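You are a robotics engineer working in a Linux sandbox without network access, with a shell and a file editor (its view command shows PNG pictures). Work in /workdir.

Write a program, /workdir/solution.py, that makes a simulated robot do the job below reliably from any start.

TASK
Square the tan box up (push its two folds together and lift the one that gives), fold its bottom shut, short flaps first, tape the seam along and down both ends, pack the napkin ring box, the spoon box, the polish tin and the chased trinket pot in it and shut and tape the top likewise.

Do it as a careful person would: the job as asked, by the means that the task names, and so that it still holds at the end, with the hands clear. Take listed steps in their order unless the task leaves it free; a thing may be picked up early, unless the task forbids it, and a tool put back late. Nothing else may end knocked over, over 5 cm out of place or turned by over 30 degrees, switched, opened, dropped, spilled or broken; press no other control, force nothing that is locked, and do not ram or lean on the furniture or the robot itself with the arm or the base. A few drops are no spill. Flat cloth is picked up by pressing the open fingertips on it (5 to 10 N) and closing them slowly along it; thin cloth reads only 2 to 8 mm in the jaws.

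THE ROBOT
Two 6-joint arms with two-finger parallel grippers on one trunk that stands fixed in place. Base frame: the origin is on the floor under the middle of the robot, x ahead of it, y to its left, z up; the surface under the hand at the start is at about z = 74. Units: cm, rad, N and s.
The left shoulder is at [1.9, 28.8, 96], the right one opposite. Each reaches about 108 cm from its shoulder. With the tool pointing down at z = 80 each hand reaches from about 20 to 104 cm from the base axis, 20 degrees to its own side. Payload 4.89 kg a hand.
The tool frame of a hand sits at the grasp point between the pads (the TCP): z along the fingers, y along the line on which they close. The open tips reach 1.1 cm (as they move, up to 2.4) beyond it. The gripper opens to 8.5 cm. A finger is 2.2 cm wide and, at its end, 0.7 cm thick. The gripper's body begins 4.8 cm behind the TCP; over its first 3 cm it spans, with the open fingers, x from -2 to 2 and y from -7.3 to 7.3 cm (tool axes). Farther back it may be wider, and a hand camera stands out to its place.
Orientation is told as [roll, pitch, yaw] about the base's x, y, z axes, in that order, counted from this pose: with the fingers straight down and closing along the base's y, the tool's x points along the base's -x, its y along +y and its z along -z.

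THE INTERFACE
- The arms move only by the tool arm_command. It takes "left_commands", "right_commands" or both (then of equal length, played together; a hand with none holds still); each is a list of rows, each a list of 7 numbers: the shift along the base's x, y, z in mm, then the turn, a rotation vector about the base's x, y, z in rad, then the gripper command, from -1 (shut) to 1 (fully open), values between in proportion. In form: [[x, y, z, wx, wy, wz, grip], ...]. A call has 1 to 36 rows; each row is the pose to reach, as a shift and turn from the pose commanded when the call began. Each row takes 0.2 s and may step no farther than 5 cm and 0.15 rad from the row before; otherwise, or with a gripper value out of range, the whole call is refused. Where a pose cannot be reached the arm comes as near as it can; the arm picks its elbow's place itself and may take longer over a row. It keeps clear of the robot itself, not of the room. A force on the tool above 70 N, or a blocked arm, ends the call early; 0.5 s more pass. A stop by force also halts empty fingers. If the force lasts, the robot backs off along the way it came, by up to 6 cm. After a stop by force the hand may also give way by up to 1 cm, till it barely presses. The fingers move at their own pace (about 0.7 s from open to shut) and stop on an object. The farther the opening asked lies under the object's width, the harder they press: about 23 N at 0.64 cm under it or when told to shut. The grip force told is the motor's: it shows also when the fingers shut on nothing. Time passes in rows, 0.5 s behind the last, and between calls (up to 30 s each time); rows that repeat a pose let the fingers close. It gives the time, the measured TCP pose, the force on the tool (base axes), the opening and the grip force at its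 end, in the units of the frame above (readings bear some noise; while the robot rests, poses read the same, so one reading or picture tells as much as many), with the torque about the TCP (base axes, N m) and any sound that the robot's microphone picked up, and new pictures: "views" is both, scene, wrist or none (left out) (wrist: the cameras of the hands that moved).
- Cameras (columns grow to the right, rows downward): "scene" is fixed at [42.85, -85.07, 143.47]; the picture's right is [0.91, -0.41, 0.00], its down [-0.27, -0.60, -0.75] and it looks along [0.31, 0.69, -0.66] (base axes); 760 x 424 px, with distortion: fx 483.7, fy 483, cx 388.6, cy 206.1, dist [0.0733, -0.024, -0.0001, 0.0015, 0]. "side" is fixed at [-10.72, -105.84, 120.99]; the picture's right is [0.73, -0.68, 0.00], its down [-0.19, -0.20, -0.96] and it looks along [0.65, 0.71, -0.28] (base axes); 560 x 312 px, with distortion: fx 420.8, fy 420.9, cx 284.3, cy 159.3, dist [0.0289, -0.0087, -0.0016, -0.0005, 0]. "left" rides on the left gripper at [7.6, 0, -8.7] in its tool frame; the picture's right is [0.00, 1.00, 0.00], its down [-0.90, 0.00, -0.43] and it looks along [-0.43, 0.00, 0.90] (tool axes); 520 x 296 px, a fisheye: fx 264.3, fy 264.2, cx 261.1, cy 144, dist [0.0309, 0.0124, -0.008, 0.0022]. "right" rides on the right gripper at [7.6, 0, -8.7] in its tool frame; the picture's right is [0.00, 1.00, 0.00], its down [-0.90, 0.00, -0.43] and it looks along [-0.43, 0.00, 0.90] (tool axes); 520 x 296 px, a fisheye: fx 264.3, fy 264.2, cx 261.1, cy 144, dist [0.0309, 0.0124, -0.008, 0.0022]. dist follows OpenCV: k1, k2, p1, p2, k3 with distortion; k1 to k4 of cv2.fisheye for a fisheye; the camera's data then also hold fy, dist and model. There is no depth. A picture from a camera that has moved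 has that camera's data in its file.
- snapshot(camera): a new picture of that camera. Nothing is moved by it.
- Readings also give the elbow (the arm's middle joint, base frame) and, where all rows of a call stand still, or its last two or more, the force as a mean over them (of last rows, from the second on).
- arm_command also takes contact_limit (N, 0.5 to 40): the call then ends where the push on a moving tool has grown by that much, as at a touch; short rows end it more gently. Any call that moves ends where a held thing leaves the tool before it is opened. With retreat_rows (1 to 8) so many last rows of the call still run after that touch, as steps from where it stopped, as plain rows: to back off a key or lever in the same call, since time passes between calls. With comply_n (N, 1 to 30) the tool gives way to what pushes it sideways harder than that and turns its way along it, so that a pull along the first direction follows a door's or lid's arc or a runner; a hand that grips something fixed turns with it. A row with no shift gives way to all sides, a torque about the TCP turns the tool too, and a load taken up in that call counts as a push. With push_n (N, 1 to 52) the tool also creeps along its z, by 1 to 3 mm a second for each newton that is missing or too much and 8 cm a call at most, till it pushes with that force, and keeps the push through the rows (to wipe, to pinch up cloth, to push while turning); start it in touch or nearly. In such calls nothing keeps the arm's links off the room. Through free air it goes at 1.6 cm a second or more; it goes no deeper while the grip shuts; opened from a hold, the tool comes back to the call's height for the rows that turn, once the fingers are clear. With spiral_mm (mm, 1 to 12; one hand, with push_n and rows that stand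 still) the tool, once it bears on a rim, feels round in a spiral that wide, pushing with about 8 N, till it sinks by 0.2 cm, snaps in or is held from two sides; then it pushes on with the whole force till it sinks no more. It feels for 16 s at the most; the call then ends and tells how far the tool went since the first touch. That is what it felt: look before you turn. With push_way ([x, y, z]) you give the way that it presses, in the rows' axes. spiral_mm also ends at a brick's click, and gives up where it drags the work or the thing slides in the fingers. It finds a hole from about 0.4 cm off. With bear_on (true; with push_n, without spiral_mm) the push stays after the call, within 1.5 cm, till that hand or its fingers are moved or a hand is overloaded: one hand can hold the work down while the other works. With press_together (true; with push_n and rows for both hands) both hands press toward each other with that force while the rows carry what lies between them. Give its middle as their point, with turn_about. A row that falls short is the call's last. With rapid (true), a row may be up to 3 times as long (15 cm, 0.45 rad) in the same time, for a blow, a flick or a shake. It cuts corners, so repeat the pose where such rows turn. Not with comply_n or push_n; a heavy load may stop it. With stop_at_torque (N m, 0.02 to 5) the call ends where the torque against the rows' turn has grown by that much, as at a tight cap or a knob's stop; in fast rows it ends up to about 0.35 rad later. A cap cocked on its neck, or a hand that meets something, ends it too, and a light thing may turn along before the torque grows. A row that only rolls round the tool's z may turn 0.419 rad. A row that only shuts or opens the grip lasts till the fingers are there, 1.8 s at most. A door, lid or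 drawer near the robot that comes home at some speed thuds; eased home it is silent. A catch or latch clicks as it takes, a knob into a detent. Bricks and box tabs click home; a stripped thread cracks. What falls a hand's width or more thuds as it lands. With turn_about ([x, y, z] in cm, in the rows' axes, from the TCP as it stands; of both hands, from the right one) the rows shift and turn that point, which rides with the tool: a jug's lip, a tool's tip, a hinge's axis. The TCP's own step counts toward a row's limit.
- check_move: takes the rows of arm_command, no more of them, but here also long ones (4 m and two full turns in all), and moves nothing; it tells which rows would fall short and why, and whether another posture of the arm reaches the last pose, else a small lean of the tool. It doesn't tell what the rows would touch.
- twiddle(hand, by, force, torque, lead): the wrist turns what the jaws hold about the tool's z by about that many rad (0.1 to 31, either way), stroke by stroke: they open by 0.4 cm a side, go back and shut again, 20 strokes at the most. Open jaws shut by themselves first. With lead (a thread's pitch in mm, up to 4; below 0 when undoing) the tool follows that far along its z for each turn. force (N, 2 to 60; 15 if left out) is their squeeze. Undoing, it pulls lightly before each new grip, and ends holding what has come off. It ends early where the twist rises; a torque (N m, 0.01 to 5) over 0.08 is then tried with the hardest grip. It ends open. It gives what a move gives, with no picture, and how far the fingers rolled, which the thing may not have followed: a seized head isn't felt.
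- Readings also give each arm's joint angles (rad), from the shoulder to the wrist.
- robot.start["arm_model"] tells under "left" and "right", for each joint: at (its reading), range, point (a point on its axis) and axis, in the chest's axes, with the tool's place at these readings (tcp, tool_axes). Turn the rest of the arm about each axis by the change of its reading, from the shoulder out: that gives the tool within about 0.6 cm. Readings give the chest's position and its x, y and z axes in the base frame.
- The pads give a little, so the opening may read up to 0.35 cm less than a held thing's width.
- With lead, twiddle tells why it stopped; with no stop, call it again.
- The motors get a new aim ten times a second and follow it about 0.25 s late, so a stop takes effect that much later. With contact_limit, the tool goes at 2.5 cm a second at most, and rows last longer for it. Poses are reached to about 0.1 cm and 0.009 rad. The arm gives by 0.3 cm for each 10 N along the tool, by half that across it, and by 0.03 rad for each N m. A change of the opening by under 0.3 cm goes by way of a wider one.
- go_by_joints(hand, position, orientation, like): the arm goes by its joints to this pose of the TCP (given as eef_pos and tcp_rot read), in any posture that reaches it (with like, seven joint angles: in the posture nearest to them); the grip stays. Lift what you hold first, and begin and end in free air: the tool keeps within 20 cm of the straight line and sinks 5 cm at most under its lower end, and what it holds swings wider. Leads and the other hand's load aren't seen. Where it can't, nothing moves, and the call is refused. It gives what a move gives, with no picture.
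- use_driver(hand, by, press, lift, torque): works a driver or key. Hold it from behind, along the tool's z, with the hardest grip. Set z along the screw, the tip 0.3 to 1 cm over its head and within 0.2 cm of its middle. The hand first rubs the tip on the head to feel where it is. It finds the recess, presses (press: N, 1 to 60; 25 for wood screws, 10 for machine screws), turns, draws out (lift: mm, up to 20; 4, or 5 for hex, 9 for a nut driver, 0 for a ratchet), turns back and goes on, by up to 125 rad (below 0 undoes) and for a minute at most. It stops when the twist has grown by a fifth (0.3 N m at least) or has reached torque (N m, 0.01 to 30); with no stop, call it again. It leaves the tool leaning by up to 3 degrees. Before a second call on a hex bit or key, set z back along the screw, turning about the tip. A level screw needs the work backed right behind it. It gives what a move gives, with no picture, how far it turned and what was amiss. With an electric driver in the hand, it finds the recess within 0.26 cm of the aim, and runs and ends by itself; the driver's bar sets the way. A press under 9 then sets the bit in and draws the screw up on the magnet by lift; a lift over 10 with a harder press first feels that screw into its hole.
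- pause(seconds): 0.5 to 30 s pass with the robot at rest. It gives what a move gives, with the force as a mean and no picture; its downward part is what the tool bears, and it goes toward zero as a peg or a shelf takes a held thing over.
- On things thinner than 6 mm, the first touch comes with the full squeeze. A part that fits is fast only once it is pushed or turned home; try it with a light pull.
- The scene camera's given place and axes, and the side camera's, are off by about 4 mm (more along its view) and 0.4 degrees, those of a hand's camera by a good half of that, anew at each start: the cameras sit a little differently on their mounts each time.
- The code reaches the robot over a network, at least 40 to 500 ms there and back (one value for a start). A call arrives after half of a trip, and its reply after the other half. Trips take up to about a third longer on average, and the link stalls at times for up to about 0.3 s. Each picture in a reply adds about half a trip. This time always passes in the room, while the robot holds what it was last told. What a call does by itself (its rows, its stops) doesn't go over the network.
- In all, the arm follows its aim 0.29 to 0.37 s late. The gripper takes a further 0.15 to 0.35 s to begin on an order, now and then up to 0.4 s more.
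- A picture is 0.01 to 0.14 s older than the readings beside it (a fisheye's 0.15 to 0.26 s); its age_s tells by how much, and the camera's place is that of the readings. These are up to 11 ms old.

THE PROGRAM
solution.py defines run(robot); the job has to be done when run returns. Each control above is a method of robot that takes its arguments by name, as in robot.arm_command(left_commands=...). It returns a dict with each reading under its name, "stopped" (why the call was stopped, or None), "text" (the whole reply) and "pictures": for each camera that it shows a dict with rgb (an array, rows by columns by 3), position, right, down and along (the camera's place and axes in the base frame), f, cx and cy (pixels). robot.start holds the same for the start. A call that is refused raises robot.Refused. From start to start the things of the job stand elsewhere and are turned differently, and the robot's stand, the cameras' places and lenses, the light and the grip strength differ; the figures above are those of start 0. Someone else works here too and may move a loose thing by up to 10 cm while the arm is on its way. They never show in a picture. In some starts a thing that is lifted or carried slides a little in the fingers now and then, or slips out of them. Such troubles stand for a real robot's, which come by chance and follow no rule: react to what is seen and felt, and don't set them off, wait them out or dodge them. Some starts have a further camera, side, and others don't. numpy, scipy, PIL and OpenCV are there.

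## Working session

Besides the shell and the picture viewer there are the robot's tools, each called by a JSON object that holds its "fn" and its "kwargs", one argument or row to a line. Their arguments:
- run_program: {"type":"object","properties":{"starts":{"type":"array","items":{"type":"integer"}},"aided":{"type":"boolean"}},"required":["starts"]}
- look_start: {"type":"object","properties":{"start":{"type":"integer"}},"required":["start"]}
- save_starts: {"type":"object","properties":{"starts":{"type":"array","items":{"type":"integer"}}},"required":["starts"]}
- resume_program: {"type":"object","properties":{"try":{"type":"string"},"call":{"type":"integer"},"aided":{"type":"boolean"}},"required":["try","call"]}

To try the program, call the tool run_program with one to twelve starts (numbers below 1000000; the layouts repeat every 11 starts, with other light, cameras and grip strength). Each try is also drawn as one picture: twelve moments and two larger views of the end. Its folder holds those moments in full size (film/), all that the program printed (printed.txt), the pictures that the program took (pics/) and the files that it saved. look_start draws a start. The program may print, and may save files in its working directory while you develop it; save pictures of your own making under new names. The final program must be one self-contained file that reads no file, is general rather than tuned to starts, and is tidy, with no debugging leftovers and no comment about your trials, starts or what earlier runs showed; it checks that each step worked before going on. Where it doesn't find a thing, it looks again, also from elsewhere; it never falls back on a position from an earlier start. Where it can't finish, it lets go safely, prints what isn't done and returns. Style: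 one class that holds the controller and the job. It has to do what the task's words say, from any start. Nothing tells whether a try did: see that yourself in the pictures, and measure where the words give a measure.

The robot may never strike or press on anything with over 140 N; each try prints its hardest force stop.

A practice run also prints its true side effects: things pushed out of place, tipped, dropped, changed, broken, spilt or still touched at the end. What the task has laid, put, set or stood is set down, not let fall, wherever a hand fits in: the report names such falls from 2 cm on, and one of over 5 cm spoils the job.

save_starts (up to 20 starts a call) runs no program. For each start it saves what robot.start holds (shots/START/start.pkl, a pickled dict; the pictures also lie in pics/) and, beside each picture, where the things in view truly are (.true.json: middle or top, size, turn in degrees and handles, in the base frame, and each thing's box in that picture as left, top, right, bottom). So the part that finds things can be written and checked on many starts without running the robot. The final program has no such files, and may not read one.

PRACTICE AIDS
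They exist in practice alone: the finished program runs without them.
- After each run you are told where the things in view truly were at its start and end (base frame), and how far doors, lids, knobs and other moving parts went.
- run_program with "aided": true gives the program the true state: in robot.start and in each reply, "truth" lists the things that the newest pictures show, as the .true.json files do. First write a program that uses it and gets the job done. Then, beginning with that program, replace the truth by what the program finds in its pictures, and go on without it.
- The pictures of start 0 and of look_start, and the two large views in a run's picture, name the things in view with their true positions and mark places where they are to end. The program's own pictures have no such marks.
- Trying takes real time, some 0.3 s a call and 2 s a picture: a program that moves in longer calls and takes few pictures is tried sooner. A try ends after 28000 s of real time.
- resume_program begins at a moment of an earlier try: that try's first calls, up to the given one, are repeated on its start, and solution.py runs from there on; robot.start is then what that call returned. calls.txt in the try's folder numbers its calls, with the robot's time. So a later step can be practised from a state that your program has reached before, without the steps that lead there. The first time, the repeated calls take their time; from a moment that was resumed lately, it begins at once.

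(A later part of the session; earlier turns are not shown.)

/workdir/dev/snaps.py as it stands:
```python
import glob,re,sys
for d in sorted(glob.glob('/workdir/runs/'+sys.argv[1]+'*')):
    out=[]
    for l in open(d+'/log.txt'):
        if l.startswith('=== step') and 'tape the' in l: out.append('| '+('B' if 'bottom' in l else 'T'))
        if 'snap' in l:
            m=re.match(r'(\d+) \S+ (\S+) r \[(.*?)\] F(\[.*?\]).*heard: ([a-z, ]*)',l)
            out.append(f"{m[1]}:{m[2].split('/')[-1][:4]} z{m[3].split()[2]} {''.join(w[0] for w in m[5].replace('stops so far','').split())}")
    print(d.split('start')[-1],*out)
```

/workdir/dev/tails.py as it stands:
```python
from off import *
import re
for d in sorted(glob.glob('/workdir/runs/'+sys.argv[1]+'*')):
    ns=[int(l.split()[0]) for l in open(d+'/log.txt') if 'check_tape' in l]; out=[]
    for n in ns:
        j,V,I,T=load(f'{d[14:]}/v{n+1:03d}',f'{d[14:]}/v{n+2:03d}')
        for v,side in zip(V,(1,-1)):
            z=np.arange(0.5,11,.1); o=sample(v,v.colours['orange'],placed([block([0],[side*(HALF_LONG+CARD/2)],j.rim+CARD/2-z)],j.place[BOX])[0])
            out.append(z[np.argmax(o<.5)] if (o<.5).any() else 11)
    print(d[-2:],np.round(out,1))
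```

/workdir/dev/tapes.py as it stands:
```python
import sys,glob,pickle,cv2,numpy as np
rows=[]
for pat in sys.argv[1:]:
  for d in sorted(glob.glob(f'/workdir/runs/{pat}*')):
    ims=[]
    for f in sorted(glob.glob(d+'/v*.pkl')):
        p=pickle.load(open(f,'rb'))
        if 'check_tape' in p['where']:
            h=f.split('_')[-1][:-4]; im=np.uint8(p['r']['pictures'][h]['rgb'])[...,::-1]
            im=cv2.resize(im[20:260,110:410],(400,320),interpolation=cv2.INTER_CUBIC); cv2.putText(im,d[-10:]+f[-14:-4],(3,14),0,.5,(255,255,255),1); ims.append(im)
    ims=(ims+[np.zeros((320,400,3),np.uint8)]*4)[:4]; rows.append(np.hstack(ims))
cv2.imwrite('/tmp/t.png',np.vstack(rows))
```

```bash
cd /workdir && python3 dev/snaps.py 057; python3 dev/tails.py 057; python3 dev/sum.py 057; python3 dev/tapes.py 057
```

```text
67 | B 155:roll z104.9 s | T 382:roll z97.7 s
68 | B 163:roll z104.8 s | T 351:roll z97.5 s
69 | B 145:roll z104.7 s | T 333:roll z97.6 s
70 | B 144:roll z104.9 s | T 339:roll z97.6 s
71 | B 176:roll z104.7 s | T 374:roll z97.5 s
72 | B 166:roll z104.5 s | T 357:roll z97.3 s
73 | B 133:roll z104.9 s | T 323:roll z97.4 s
74 | B 183:roll z104.8 s | T 379:roll z97.9 s
75 | B 143:roll z104.8 s | T 331:roll z97.7 s
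76 | B 130:roll z104.6 s | T 398:roll z96.9 s
77 | B 164:roll z104.8 s | T 348:roll z97.8 s
67 [ 6.3  6.3 11.  11. ]
68 [ 6.4  6.7 11.  11. ]
69 [ 6.8  6.6 11.  11. ]
70 [ 6.5  6.6 11.  11. ]
71 [ 6.1  0.5 11.  11. ]
72 [ 6.7  6.9 11.  11. ]
73 [ 6.6  7.  11.  11. ]
74 [ 6.8  6.6 11.  11. ]
75 [ 6.3  6.2 11.  11. ]
76 [ 6.4  6.4 11.  11. ]
77 [ 6.5  6.4 11.  11. ]
057_start67 steps 0:3 1:30 2:26 3:13 4:10 5:10 6:20 7:59 8:20 9:10 10:16 10:25 10:17 11:17 12:17 13:17 14:10 15:20 16:56
     52 [122] open_carton/push_folds/lift_fold l [75.7 6.6 76.1] F[ 1 45 3] g6.0 r [ 74.2 -32.3 77.1] F[ -1 -47 3] g6.1
     208 [511] pack l [74.3 13.6 99.1] F[0 0 0] g0.0 heard: thud stopped in row 21 (left hand): the held thing left the tool; the commanded pose is now the measured one
     !!! TROUBLE the chased trinket pot slipped out of the fingers
     214 SEE chased [ 66.7 -18.1   0. ] c=0.03 err=0.0 tilt None
     218 SEE chased [74.5 19.1  0. ] c=0.56 err=0.0 tilt None
     233 [562] pack l [ 72.1 18.9 101.4] F[0 0 0] g0.0 heard: thud stopped in row 12 (left hand): the held thing left the tool; the commanded pose is now the measured one
     !!! TROUBLE the chased trinket pot slipped out of the fingers
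     239 SEE chased [ 75.2 -15.3   0. ] c=0.07 err=0.0 tilt None
057_start68 steps 0:3 1:31 1:10 2:24 3:12 4:10 5:10 6:20 7:59 8:20 9:10 10:17 11:17 12:17 13:17 14:10 15:21 16:57
     30 [65] clear_bench/park/put_aside/travel l [76.4 14.6 84.2] F[ 0 -2 1] g0.0 stopped in row 7 (left hand): the held thing left the tool; the commanded pose is now the mea
     !!! TROUBLE the spoon box slipped out of the fingers
     61 [137] open_carton/push_folds/lift_fold l [72.9 5.6 75.9] F[-4 45 5] g6.0 r [ 75.3 -33.3 77. ] F[ 4 -49 3] g6.0
057_start69 steps 0:3 1:20 2:25 3:14 4:10 5:10 6:21 7:58 8:21 9:10 10:17 11:17 12:17 13:17 14:10 15:21 16:56
     41 [99] open_carton/push_folds/lift_fold l [75.4 7.1 76.1] F[ 1 45 3] g6.0 r [ 74.2 -31.9 76.9] F[ -2 -49 3] g6.0
057_start70 steps 0:3 1:20 2:25 3:13 4:10 5:10 6:20 7:59 8:20 9:10 10:26 11:16 12:16 13:18 14:10 15:20 16:57
     41 [97] open_carton/push_folds/lift_fold l [73.6 7.1 76. ] F[-1 45 4] g6.0 r [ 73.1 -31.8 77.1] F[ 1 -48 3] g6.0
057_start71 steps 0:3 1:40 2:34 3:12 4:12 5:10 6:20 7:61 8:20 9:10 10:17 11:17 12:17 13:26 14:10 15:20 16:59
     70 [154] open_carton/push_folds/lift_fold l [73.1 6.9 76. ] F[-1 45 4] g6.0 r [ 73.3 -32.1 77. ] F[ 0 -48 3] g6.0
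057_start72 steps 0:3 1:38 2:25 3:13 4:10 5:10 6:20 7:63 8:21 9:11 10:17 11:16 12:17 13:17 14:10 15:20 16:60
     7 [12] clear_bench/park/pick/follow l [71.9 16.7 78.4] F[ 0 -1 2] g7.5 stopped in row 12 (left hand): TOUCH
     59 [124] open_carton/push_folds/lift_fold l [72.9 11.1 75.9] F[-2 45 3] g6.0 r [ 74.4 -27.8 77. ] F[ 2 -48 3] g6.0
057_start73 steps 0:3 1:10 2:25 3:12 4:10 5:10 6:20 7:59 8:21 9:12 10:17 11:16 12:17 13:17 14:10 15:21 16:57
     31 [75] open_carton/push_folds/lift_fold l [73.3 8.3 75.9] F[-2 43 7] g6.0 r [ 73.6 -30.7 77.1] F[ 1 -48 3] g6.0
057_start74 steps 0:3 1:60 2:24 3:13 4:10 5:10 6:20 7:59 8:20 9:11 10:26 11:16 12:17 13:18 14:10 15:20 16:56
     25 [60] clear_bench/park/pick/slide/follow l [100.5 -2.5 80.8] F[0 0 1] g0.0 stopped in row 28 (left hand): TOUCH
     80 [190] open_carton/push_folds/lift_fold l [74.3 5.5 76.1] F[ 0 45 4] g6.0 r [ 74. -33.5 77.1] F[ 0 -49 3] g6.0
057_start75 steps 0:3 1:20 2:25 3:12 4:11 5:10 6:20 7:58 8:22 9:10 10:17 11:17 12:16 13:17 14:10 15:20 16:57
     41 [96] open_carton/push_folds/lift_fold l [74.6 6.5 76.1] F[ 1 45 4] g6.0 r [ 74. -32.5 77. ] F[ -1 -48 3] g6.0
057_start76 steps 0:3 1:10 2:24 3:12 4:10 5:10 6:20 7:57 8:21 9:10 10:17 11:16 12:16 12:35 13:16 13:16 13:17 14:10 15:34 16:58
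     30 [68] open_carton/push_folds/lift_fold l [73.4 6.8 76. ] F[-2 43 4] g6.0 r [ 74.9 -32.1 77. ] F[ 2 -46 3] g6.1
     217 [547] pack l [74.2 14.7 98.9] F[-1 0 0] g0.0 heard: thud stopped in row 19 (left hand): the held thing left the tool; the commanded pose is now the measured one
     !!! TROUBLE the polish tin slipped out of the fingers
     223 SEE polish [ 45. -95.   0.] c=0.0 err=0.0 tilt None
     268 [677] pack l [ 80.6 20.7 100.4] F[ 1 2 -1] g0.0 heard: thud stopped in row 15 (left hand): the held thing left the tool; the commanded pose is now the measured one
     !!! TROUBLE the napkin ring box slipped out of the fingers
     274 SEE napkin [ 45. -95.   0.] c=0.0 err=0.0 tilt None
     284 [710] pack l [ 84. 25.6 101.3] F[-1 0 1] g0.0 heard: thud stopped in row 15 (left hand): the held thing left the tool; the commanded pose is now the measured one
     !!! TROUBLE the napkin ring box slipped out of the fingers
     290 SEE napkin [ 45. -95.   0.] c=0.0 err=0.0 tilt None
     334 [841] fold_long_flaps/fold/fold_flaps l [77.6 -5. 92.7] F[ 2 4 -1] g0.0 r [ 70. -17.5 92.5] F[-4 -3 1] g0.0 stopped in row 21 (right hand): TOUCH
057_start77 steps 0:3 1:30 2:36 3:12 4:11 5:10 6:21 7:57 8:20 9:11 10:17 11:16 12:17 13:17 14:10 15:20 16:54
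     62 [142] open_carton/push_folds/lift_fold l [73.4 7. 76. ] F[-1 45 4] g6.0 r [ 73. -32. 76.9] F[ 1 -49 3] g6.0
     90 SEE tan bo [72.9 -6.9 -0.5 -0.7] c=0.86 err=0.0 
     209 SEE tan bo [73.  -7.2  0.1  0. ] c=0.86 err=0.0 
     226 SEE tan bo [73.  -7.2  0.3  0. ] c=0.86 err=0.0 
     242 SEE tan bo [73.  -7.2  0.3  0. ] c=0.86 err=0.0 
     259 SEE tan bo [73.  -7.2 -0.4  0. ] c=0.87 err=0.0 
```

```bash
cd /workdir && wc -l src/*.py && cat src/a_head.py
```

```text
  466 src/a_head.py
 1122 src/b_job.py
   66 src/c_dev.py
 1654 total
"""Squares up a flat carton, tapes its bottom, packs four things in it and tapes its top.

Lengths are in cm, angles in degrees and forces in N, in the base frame. A shape is a list
of convex parts, each given by its corners; a place is [x, y, yaw, ...] on the table; a way
maps one or both hands to a pose. Things are found by fitting their shapes to colour classes
in the pictures of the hand cameras.
"""
import re
from collections import namedtuple
from functools import lru_cache, partial
from itertools import combinations, product

import cv2
import numpy as np
from scipy.optimize import minimize
from scipy.spatial import ConvexHull
from scipy.spatial.transform import Rotation

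Pose = namedtuple("Pose", "at axes gap")
View = namedtuple("View", "eye axes colours light free")

X, Y, Z = np.eye(3)
DOWN = np.diag([-1.0, 1.0, -1.0])
LEFT, RIGHT = "left", "right"
SIDE = {LEFT: 1, RIGHT: -1}
TABLE = 74.0
OPEN = 8.5
GIVE = 0.033
CAMERA = np.array([7.6, 0, -8.7])
FOCAL, WIDTH, HEIGHT = 264.0, 800, 400
UPPER_ARM, FOREARM = 42.5, 39.2
JOINT_LOW = np.array([-2.9, -1.6, 0.3, -1.08, 0.3, -2.98])
JOINT_HIGH = np.array([2.9, 1.9, 2.8, 4.7, 2.84, 2.98])
CELL = 0.5
GRID = np.dstack(np.mgrid[45:125:CELL, -95:65:CELL])

# The carton: half its length and width between the middles of its walls, and its card.
HALF_LONG, HALF_WIDE, WALL, FLAP, CARD = 11.18, 7.65, 11.2, 7.55, 0.35
HALF_TUBE = WALL / 2 + FLAP
HIGH_RIM, LOW_RIM, FLOOR = WALL + FLAP, WALL + 0.15, 2 * CARD
FLAT, AJAR, LEVEL = 2.0, 15.0, 88.0
FOLD_STIFFNESS = 13.0

# The tape gun as it lies: x from the middle of its handle to the roller, z up.
GUN_HEIGHT = 2.9
ON_ROLL, HANDLE_RISE = -90, 22
GUN_GRIP = np.array([4.4, 0.0, 0.4, 44.0])
GUN_SKEWS = (0, 4, -4, 8, -8, 12, -12)
GUN_TWIST = 0.00042
GUN_ROLL = np.array([12.95, 2.8, 0])
GUN_ROLL_GRIP = GUN_ROLL - (1.4, 3.4, 0)
GUN_ROLLER = np.array([23.5, -3.3, 0])
ROLLER_RADIUS = 1.2
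FIRST_TAIL, LAST_TAIL = 5.5, 5.15
TAPING_PLACE = np.array([0.0, -4.0, 52.0])

BOX, GUN, LEAFLET = "tan box", "tape gun", "leaflet"
NAPKIN, SPOON, TIN, POT = "napkin ring box", "spoon box", "polish tin", "chased trinket pot"
SIZE = {NAPKIN: (10.0, 4.8, 4.4), SPOON: (12.5, 4.4, 2.6), TIN: (5.4, 5.4, 3.0), POT: (5.4, 5.4, 3.8)}
ROUND = (TIN, POT)
COLOUR = {NAPKIN: "red", SPOON: "blue", TIN: "tin", POT: "metal"}
PACKING_PITCH = {NAPKIN: -8, SPOON: -8, TIN: 20, POT: 20}
APPROACH, PLUNGE = 9.0, 20.5

# Each item's place in the box (across, along, yaw), in the order that leaves room for the hand.
BERTH = {POT: (-3.4, -7.8, -90), SPOON: (3.0, -2.5, -90), TIN: (2.6, 7.4, 90), NAPKIN: (-4.1, 0.4, 90)}


def unit(vector):
    return vector / np.linalg.norm(vector)


def turn(axis, angle):
    return cv2.Rodrigues(axis * np.radians(angle))[0]


def sin(angle):
    return np.sin(np.radians(angle))


def cos(angle):
    return np.cos(np.radians(angle))


def ramp(value, zero, one):
    return np.clip((value - zero) / (one - zero), 0, 1)


def point(place, height=0.0):
    """The point at a height over a place on the table."""
    return np.array([place[0], place[1], TABLE + height])


def block(*spans):
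    return np.array(list(product(*spans)), float)


def drum(radius, *heights):
    return np.array([[radius * cos(a), radius * sin(a), z] for a in range(0, 360, 15) for z in heights])


def placed(parts, place):
    axes, origin = turn(Z, place[2]), point(place)
    return [part @ axes.T + origin for part in parts]


def carried(parts, pose):
    return [part @ pose.axes.T + pose.at for part in parts]


def sheet(start, end, half):
    """A piece of card from one line to another; half is half of such a line."""
    out = unit(np.cross(end - start, half)) * CARD / 2
    return np.array([edge + i * half + j * out for edge in (start, end) for i in (-1, 1) for j in (-1, 1)])


def tube_shape(place, shut=False):
    """The carton lying on a long wall, its far end open or shut; place[3] is how far its end walls have risen."""
    rise = 2 * HALF_WIDE * (Z * sin(place[3]) - Y * cos(place[3]))
    shortening = X * FLAP / 2 * shut
    left, right = (Y * side * HALF_LONG + Z * CARD / 2 - shortening for side in (1, -1))
    layer = Z * CARD * max(cos(place[3]), 0)
    walls = ((left, right), (right, right + rise), (left + layer, left + rise + layer),
             (left + rise + layer, right + rise + layer))
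    return placed([sheet(*wall, X * HALF_TUBE - shortening) for wall in walls], place)


def box_shape(place, rim):
    """The standing carton; place[3:] is its skew and the folds of its left, right, far and near flap."""
    across = turn(Z, place[3]) @ X
    body = block((-1, 1), (-1, 1), (0, 1)) @ [across * (HALF_WIDE + CARD / 2), Y * (HALF_LONG + CARD / 2), Z * rim]
    parts = [body]
    ends = [(Y * side, HALF_LONG, across * (HALF_WIDE - CARD), rim - CARD) for side in (1, -1)]
    sides = [(across * side, HALF_WIDE, Y * (HALF_LONG - CARD / 2), rim) for side in (1, -1)]
    for (out, offset, half, height), fold in zip(ends + sides, place[4:]):
        hinge = out * offset + Z * height
        parts.append(sheet(hinge, hinge + FLAP * (Z * cos(fold) - out * sin(fold)), half))
    return placed(parts, place)


def item_parts(name):
    length, width, height = SIZE[name]
    if name in ROUND:
        return [drum(width / 2, 0, height)]
    return [block((-length / 2, length / 2), (-width / 2, width / 2), (0, height))]


def item_face(name):
    """What shows of an item: the pot's side mirrors the table, so only its lid does."""
    if name == POT:
        return [np.vstack([drum(2.65, 3.25), drum(1.5, 3.8)])]
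    return [drum(2.7, 0.4, 3.0)] if name == TIN else item_parts(name)


def gun_blue():
    return [block((-6, 7.2), (-1.1, 1.1), (-1.5, 1.5)), drum(3.7, 2.5) + GUN_ROLL]


def gun_parts():
    """The handle, the roll, the frame and the head with the roller."""
    frame = [block(span, (-4.5, 0), (-2.9, 2.9)) for span in ((7, 20), (20, 24.7))]
    return [gun_blue()[0], drum(5.5, -2.4, 2.4) + GUN_ROLL, *frame]


@lru_cache(maxsize=None)
def gun_rest(roll):
    """The gun's axes and height on the table when it is rolled about its handle, from 0 (flat) to ON_ROLL."""
    axes = turn(Y, -HANDLE_RISE * roll / ON_ROLL) @ turn(X, roll)
    return axes, -(np.vstack(gun_parts()) @ axes[2]).min()


def lying_gun(parts, place):
    """The gun on the table; place[3] is its roll."""
    axes, height = gun_rest(place[3])
    return placed([part @ axes.T + Z * height for part in parts], place)


def gun_face(view, place):
    """The blue parts of the lying gun that face a camera."""
    handle, hub, plate = lying_gun(gun_blue() + [GUN_ROLL], place)
    return [handle, hub] if (view.eye - hub[0]) @ (hub.mean(axis=0) - plate) > 0 else [handle]


def held_gun(parts, pose, grip):
    """The gun in a hand; grip is the TCP's place in the gun's frame and the fingers' pitch toward the roller."""
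    return carried([(part - grip[:3]) @ facing(180, -grip[3]) for part in parts], pose)


def leaflet_parts():
    return [np.vstack([block((-9.7, 9.7), (-21, 21), (0,)), block((0,), (-21, 21), (26.5,))])]


def leaflet_foot():
    return [np.vstack([block((-9.7,), (-21, 21), (0,)), block((-7.5,), (-21, 21), (6,))])]


def tip_reach(gap):
    """How far the fingertips stand beyond the TCP."""
    return float(np.interp(gap, [0, 2, 4, 6, 7.5, 8.5], [2.42, 2.38, 2.2, 1.87, 1.47, 1.1]))


def hand_parts(gap):
    """The gripper in its tool frame: pads, links and knuckles, then palm, body, plug and camera."""
    tip, inner = tip_reach(gap), gap / 2
    swing = 39 - 5.2 * gap
    knuckle = block((-2, 2), (0, 3.8 + 3.17 * cos(swing)), np.array([-9, -7.6]) + 3.17 * sin(swing))
    pad = block((-1.1, 1.1), (inner, inner + 1.35), (tip - 3.8, tip - 0.5))
    finger = [np.vstack([pad, block((-1.1, 1.1), (inner, inner + 0.75), (tip,))]),
              block((-1.9, 1.9), (inner, inner + 3.1), (tip - 6.5, tip - 3.6)),
              np.vstack([knuckle, block((-2, 2), (inner + 3.1,), (tip - 4.8,)), block((-2, 2), (0, 3.8), (-9.3,))])]
    body = [block((-2, 2), (-2, 2), (-9, -4.8)), drum(3.8, -22, -7),
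            block((-5.4, -3), (-2, 2), (-12.3, -8.4)), block((3, 10), (-2, 2), (-11.8, -8.4))]
    return finger + [part * [1, -1, 1] for part in finger] + body


def project(view, points):
    local = (points - view.eye) @ view.axes
    return FOCAL * local[..., :2] / np.maximum(local[..., 2:], 0.5) + (WIDTH / 2, HEIGHT / 2)


def outline(view, parts, grow=0):
    """The mask of the pixels that a shape covers."""
    mask = np.zeros((HEIGHT, WIDTH), np.uint8)
    for part in parts:
        cv2.fillConvexPoly(mask, cv2.convexHull(np.int32(project(view, part) * 16)), 1, shift=4)
    return cv2.dilate(mask, np.ones((2 * grow + 1,) * 2, np.uint8)) if grow else mask


def sample(view, image, points):
    """The values of an image at an array of points, zero outside it."""
    pixels = np.float32(project(view, points))
    values = cv2.remap(np.float32(image), pixels.reshape(-1, *pixels.shape[-2:]), None, cv2.INTER_LINEAR)
    return values.reshape(points.shape[:-1] + image.shape[2:])


def grid_at(height):
    """The grid over the table, at a height."""
    return np.dstack([GRID, np.full(GRID.shape[:2], TABLE + height)])


def disc_mean(image, inner, outer):
    """The mean of a map of the grid over a ring around each cell."""
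    cells = int(outer / CELL)
    radius = np.hypot(*np.mgrid[-cells:cells + 1, -cells:cells + 1]) * CELL
    kernel = np.float32((radius >= inner) & (radius <= outer))
    return cv2.filter2D(image, -1, kernel / kernel.sum())


def straightened(picture):
    """A fisheye picture as a pinhole camera would take it, and the mask of its valid pixels."""
    lens = np.array([[picture["f"], 0, picture["cx"]], [0, picture["fy"], picture["cy"]], [0, 0, 1]])
    pinhole = np.array([[FOCAL, 0, WIDTH / 2], [0, FOCAL, HEIGHT / 2], [0, 0, 1]])
    maps = cv2.fisheye.initUndistortRectifyMap(lens, np.array(picture["dist"], float), np.eye(3), pinhole,
                                               (WIDTH, HEIGHT), cv2.CV_32F)
    rgb = cv2.GaussianBlur(np.float32(picture["rgb"]), (0, 0), 0.9)
    valid = cv2.remap(np.ones(rgb.shape[:2], np.uint8), *maps, cv2.INTER_NEAREST)
    return cv2.remap(rgb, *maps, cv2.INTER_LINEAR, borderMode=cv2.BORDER_REPLICATE), valid


def colour_classes(tint):
    """How much each pixel looks like each material; tint is log red/green, blue/green and light over the wood's."""
    red, blue, light = np.moveaxis(tint, -1, 0)
    warm, cool = red + blue / 2, blue - red / 2
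    not_wood = ramp(warm, -0.025, -0.075)
    green = ramp(warm, -0.25, -0.45) * ramp(blue, 0.1, 0)
    cream = ramp(warm, -0.08, -0.16) * ramp(light - np.minimum(cv2.blur(light, (71, 71)), 0), 0.3, 0.55)
    sheen = cool + 0.15 * light
    ground = cv2.morphologyEx(cv2.blur(sheen, (31, 31)), cv2.MORPH_OPEN, np.ones((1, 81), np.uint8))
    return {"wood": ramp(abs(warm), 0.09, 0.05) * ramp(abs(cool), 0.3, 0.22),
            "card": not_wood * ramp(cool, 0.12, 0.02) * ramp(red, -0.3, -0.2),
            "orange": ramp(cool, -0.25, -0.45),
            "red": ramp(warm, 0.1, 0.3),
            "blue": ramp(blue, 0.2, 0.36) * ramp(red, -0.2, -0.34),
            "tin": np.maximum(green, cream),
            "metal": ramp(warm, -0.04, -0.1) * ramp(cool, 0, 0.08),
            "gleam": ramp(sheen - ground, 0.1, 0.18),
            "paper": not_wood * ramp(light, -0.4, 0)}


def evidence(view, colour, hidden=()):
    """An image that is 1 where the colour is, -1 where it is not and 0 where something else may hide it."""
    return (2 * view.colours[colour] - 1) * (view.free > outline(view, hidden, 2))


def blob(proofs, height, inner, outer, region=1):
    """Where in a region of the grid the evidence best fills a disc at a height, with little in a ring around it."""
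    votes = [sample(view, proof, grid_at(height)) for view, proof in proofs]
    filled = np.float32(np.clip(np.sum(votes, axis=0) / np.maximum(np.count_nonzero(votes, axis=0), 1), 0, 1))
    score = region * (disc_mean(filled, 0, inner) - 2 * disc_mean(filled, outer, outer + 1.5))
    return GRID[np.unravel_index(score.argmax(), score.shape)]


def fit(proofs, shape, guesses, steps):
    """The parameters at which a shape best covers the evidence in some views; a step of 0 fixes one."""
    steps = np.array(steps, float)
    basis = np.diag(steps)[steps > 0]

    def cost(shift, origin):
        parts = shape(origin + shift @ basis)
        masks = [outline(view, parts) for view, _ in proofs]
        return -sum(cv2.mean(proof, mask)[0] * cv2.countNonZero(mask) for (_, proof), mask in zip(proofs, masks))

    def descend(origin, scale, tolerance):
        simplex = np.vstack([np.zeros(len(basis)), np.eye(len(basis)) * scale])
        found = minimize(cost, simplex[0], (origin,), "Nelder-Mead",
                         options={"initial_simplex": simplex, "xatol": tolerance, "fatol": np.inf})
        return found.fun, origin + found.x @ basis

    best = min((descend(np.array(guess, float), 1, 0.2) for guess in guesses), key=lambda found: found[0])[1]
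    for scale in (-0.6, 0.3):
        best = descend(best, scale, 0.02)[1]
    return best


def contrast(proofs, parts):
    """How well a shape stands out in the evidence, from 0 to 1: its inside against the band around it."""
    inside, around = [], []
    for view, proof in proofs:
        mask = outline(view, parts)
        inside.append(proof[(mask > 0) & (proof != 0)])
        around.append(proof[(outline(view, parts, 7) > outline(view, parts, 2)) & (proof != 0)])
    inside, around = np.concatenate(inside), np.concatenate(around)
    return (inside.mean() - around.mean()) / 2 if min(len(inside), len(around)) > 60 else 0.0


def skin(parts, spacing):
    """Points along the edges and face diagonals of a shape."""
    points = []
    for part in parts:
        for triangle in ConvexHull(part).simplices:
            for a, b in combinations(part[np.sort(triangle)], 2):
                points.append(np.linspace(a, b, 2 + int(np.linalg.norm(a - b) / spacing)))
    return np.unique(np.vstack(points).round(2), axis=0)


@lru_cache(maxsize=None)
def hand_skin(gap):
    return skin(hand_parts(gap), 3.0)


def faces(parts):
    return [ConvexHull(part).equations for part in parts]


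def clearance(points, solids):
    """The least distance of points from convex solids, each given by its faces; below 0 inside."""
    return min((np.min(np.max(points @ solid[:, :3].T + solid[:, 3], axis=1)) for solid in solids), default=np.inf)


def facing(yaw, pitch=0.0, roll=0.0):
    """Tool axes with the camera looking along yaw, and the fingers swung from straight down that way by pitch."""
    return turn(Z, yaw) @ turn(X, roll) @ turn(Y, -pitch) @ DOWN


def shifted(pose, shift, gap=None):
    return Pose(pose.at + shift, pose.axes, pose.gap if gap is None else gap)


def raised(way, height):
    return {hand: shifted(pose, Z * height) for hand, pose in way.items()}


def touching(axes, gap, spot, normal=Z):
    """The pose in which the fingertips just touch a surface around a spot."""
    stand_off = 1.1 * abs(axes[:, 0] @ normal) + (gap / 2 + 0.7) * abs(axes[:, 1] @ normal)
    return Pose(spot + normal * stand_off - axes[:, 2] * tip_reach(gap), axes, gap)


def lookout(eye, yaw, pitch):
    axes = facing(yaw, pitch)
    return Pose(np.array(eye, float) - axes @ CAMERA, axes, OPEN)


def overviews(*hands):
    """Ways from which the hands see their halves of the table."""
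    eyes = {LEFT: [(42, 16, 125), (50, 34, 120), (36, -2, 128)],
            RIGHT: [(42, -42, 125), (50, -58, 120), (36, -46, 128)]}
    return [{hand: lookout(eyes[hand][index], 0, 18) for hand in hands} for index in range(3)]


def clamp(middle, yaw, pitches, half):
    """The way in which the open fingertips of both hands bear on the box's end walls."""
    way = {}
    for (hand, side), pitch in zip(SIDE.items(), pitches):
        axes = turn(Z, yaw) @ turn(Y, -pitch) @ facing(-90 * side, 30)
        way[hand] = Pose(middle + turn(Z, yaw) @ Y * side * half - axes @ (-1.1, 0, tip_reach(6)), axes, 6)
    return way


def flap_pusher(axes, out, hinge, fold, radius):
    """The pose with shut fingertips on the outside of a flap that is folded in by an angle."""
    normal = out * cos(fold) + Z * sin(fold)
    return touching(axes, 0, hinge + radius * (Z * cos(fold) - out * sin(fold)) + 0.2 * normal, normal)


def forearm_end(hand, pose):
    """Points on the underside of the wrist link that juts out sideways to the forearm."""
    pan, lift, elbow, nod = arm_joints(hand, pose)[:4]
    out, sideways, _ = turn(Z, -SIDE[hand] * np.degrees(pan)).T
    link = np.cos(lift + elbow - nod) * out - np.sin(lift + elbow - nod) * Z
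    middle = pose.at - 24.2 * pose.axes[:, 2] - 10 * link
    return middle + block((-2, 2), (-3, 4, 11, 18), (-6,)) @ [out, sideways * SIDE[hand], Z]


def arm_joints(hand, pose):
    """The six joint angles (rad) for a pose, those of the left arm mirrored; None if it is out of reach."""
    mirror = np.diag([1.0, -SIDE[hand], 1.0])
    across, closing, along = (mirror @ pose.axes @ mirror).T
    wrist = mirror @ pose.at - 24.2 * along - (6, -42, 96)
    pan = np.arctan2(wrist[1], wrist[0]) - np.arcsin(13.4 / max(np.hypot(*wrist[:2]), 13.4))
    out = np.array([np.cos(pan), np.sin(pan), 0])
    tilt = np.arctan2(-along @ out, -along[2])
    link = np.cos(tilt) * out - np.sin(tilt) * Z
    far, high = (wrist - 10 * link) @ out, wrist[2] - 10 * link[2]
    bend = (far ** 2 + high ** 2 - UPPER_ARM ** 2 - FOREARM ** 2) / (2 * UPPER_ARM * FOREARM)
    if abs(bend) > 1:
        return None
    elbow = np.arccos(bend)
    lift = np.arctan2(far, high) - np.arctan2(FOREARM * np.sin(elbow), UPPER_ARM + FOREARM * bend)
    nod = (lift + elbow - tilt + 1.335) % (2 * np.pi) - 1.335
    return np.array([pan, lift, elbow, nod, np.arccos(along[1] * out[0] - along[0] * out[1]),
                     np.arctan2(closing @ link, -across @ link)])


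def reaches(hand, *poses):
    for pose in poses:
        joints = arm_joints(hand, pose)
        if joints is None or np.any(joints < JOINT_LOW) or np.any(joints > JOINT_HIGH):
            return False
    return True


def within_reach(hand, pose):
    """The pose, drawn toward the shoulder as far as the arm needs it."""
    inward = unit(np.array([6, 42 * SIDE[hand], pose.at[2]]) - pose.at)
    nearer = (shifted(pose, inward * back) for back in range(0, 20, 2))
    return next((choice for choice in nearer if reaches(hand, choice)), pose)


def has_room(hand, poses, solids, least):
    """Whether a hand reaches some poses and keeps a least distance from solids there."""
    for pose in reversed(poses):
        if not reaches(hand, pose):
            return False
        points = np.vstack(carried([hand_skin(round(pose.gap, 1))], pose) + [forearm_end(hand, pose)])
        if min(clearance(points, solids), 4 * (points[:, 2].min() - TABLE)) <= least:
            return False
    return True


def sweep(hand, start, end):
    """The motion between two poses as a function of 0..1, and its angle; it rolls the way that the wrist can."""
    axis = np.cross(start.axes[:, 2], end.axes[:, 2]) + 1e-12
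    swing = np.degrees(np.arctan2(np.linalg.norm(axis), start.axes[:, 2] @ end.axes[:, 2]))
    rest = (turn(unit(axis), swing) @ start.axes).T @ end.axes
    roll = np.degrees(np.arctan2(rest[1, 0], rest[0, 0]))

    def between(part):
        axes = turn(unit(axis), swing * part) @ start.axes @ turn(Z, roll * part)
        return Pose(start.at + (end.at - start.at) * part, axes, end.gap)

    if abs(roll) > 3:
        joints = [arm_joints(hand, between(part)) for part in np.linspace(0, 1, 9)]
        wrist = [angles[5] for angles in joints if angles is not None] or [0.0]
        roll -= SIDE[hand] * np.degrees(wrist[-1] - np.unwrap(wrist)[-1])
    return between, np.hypot(swing, roll)
```

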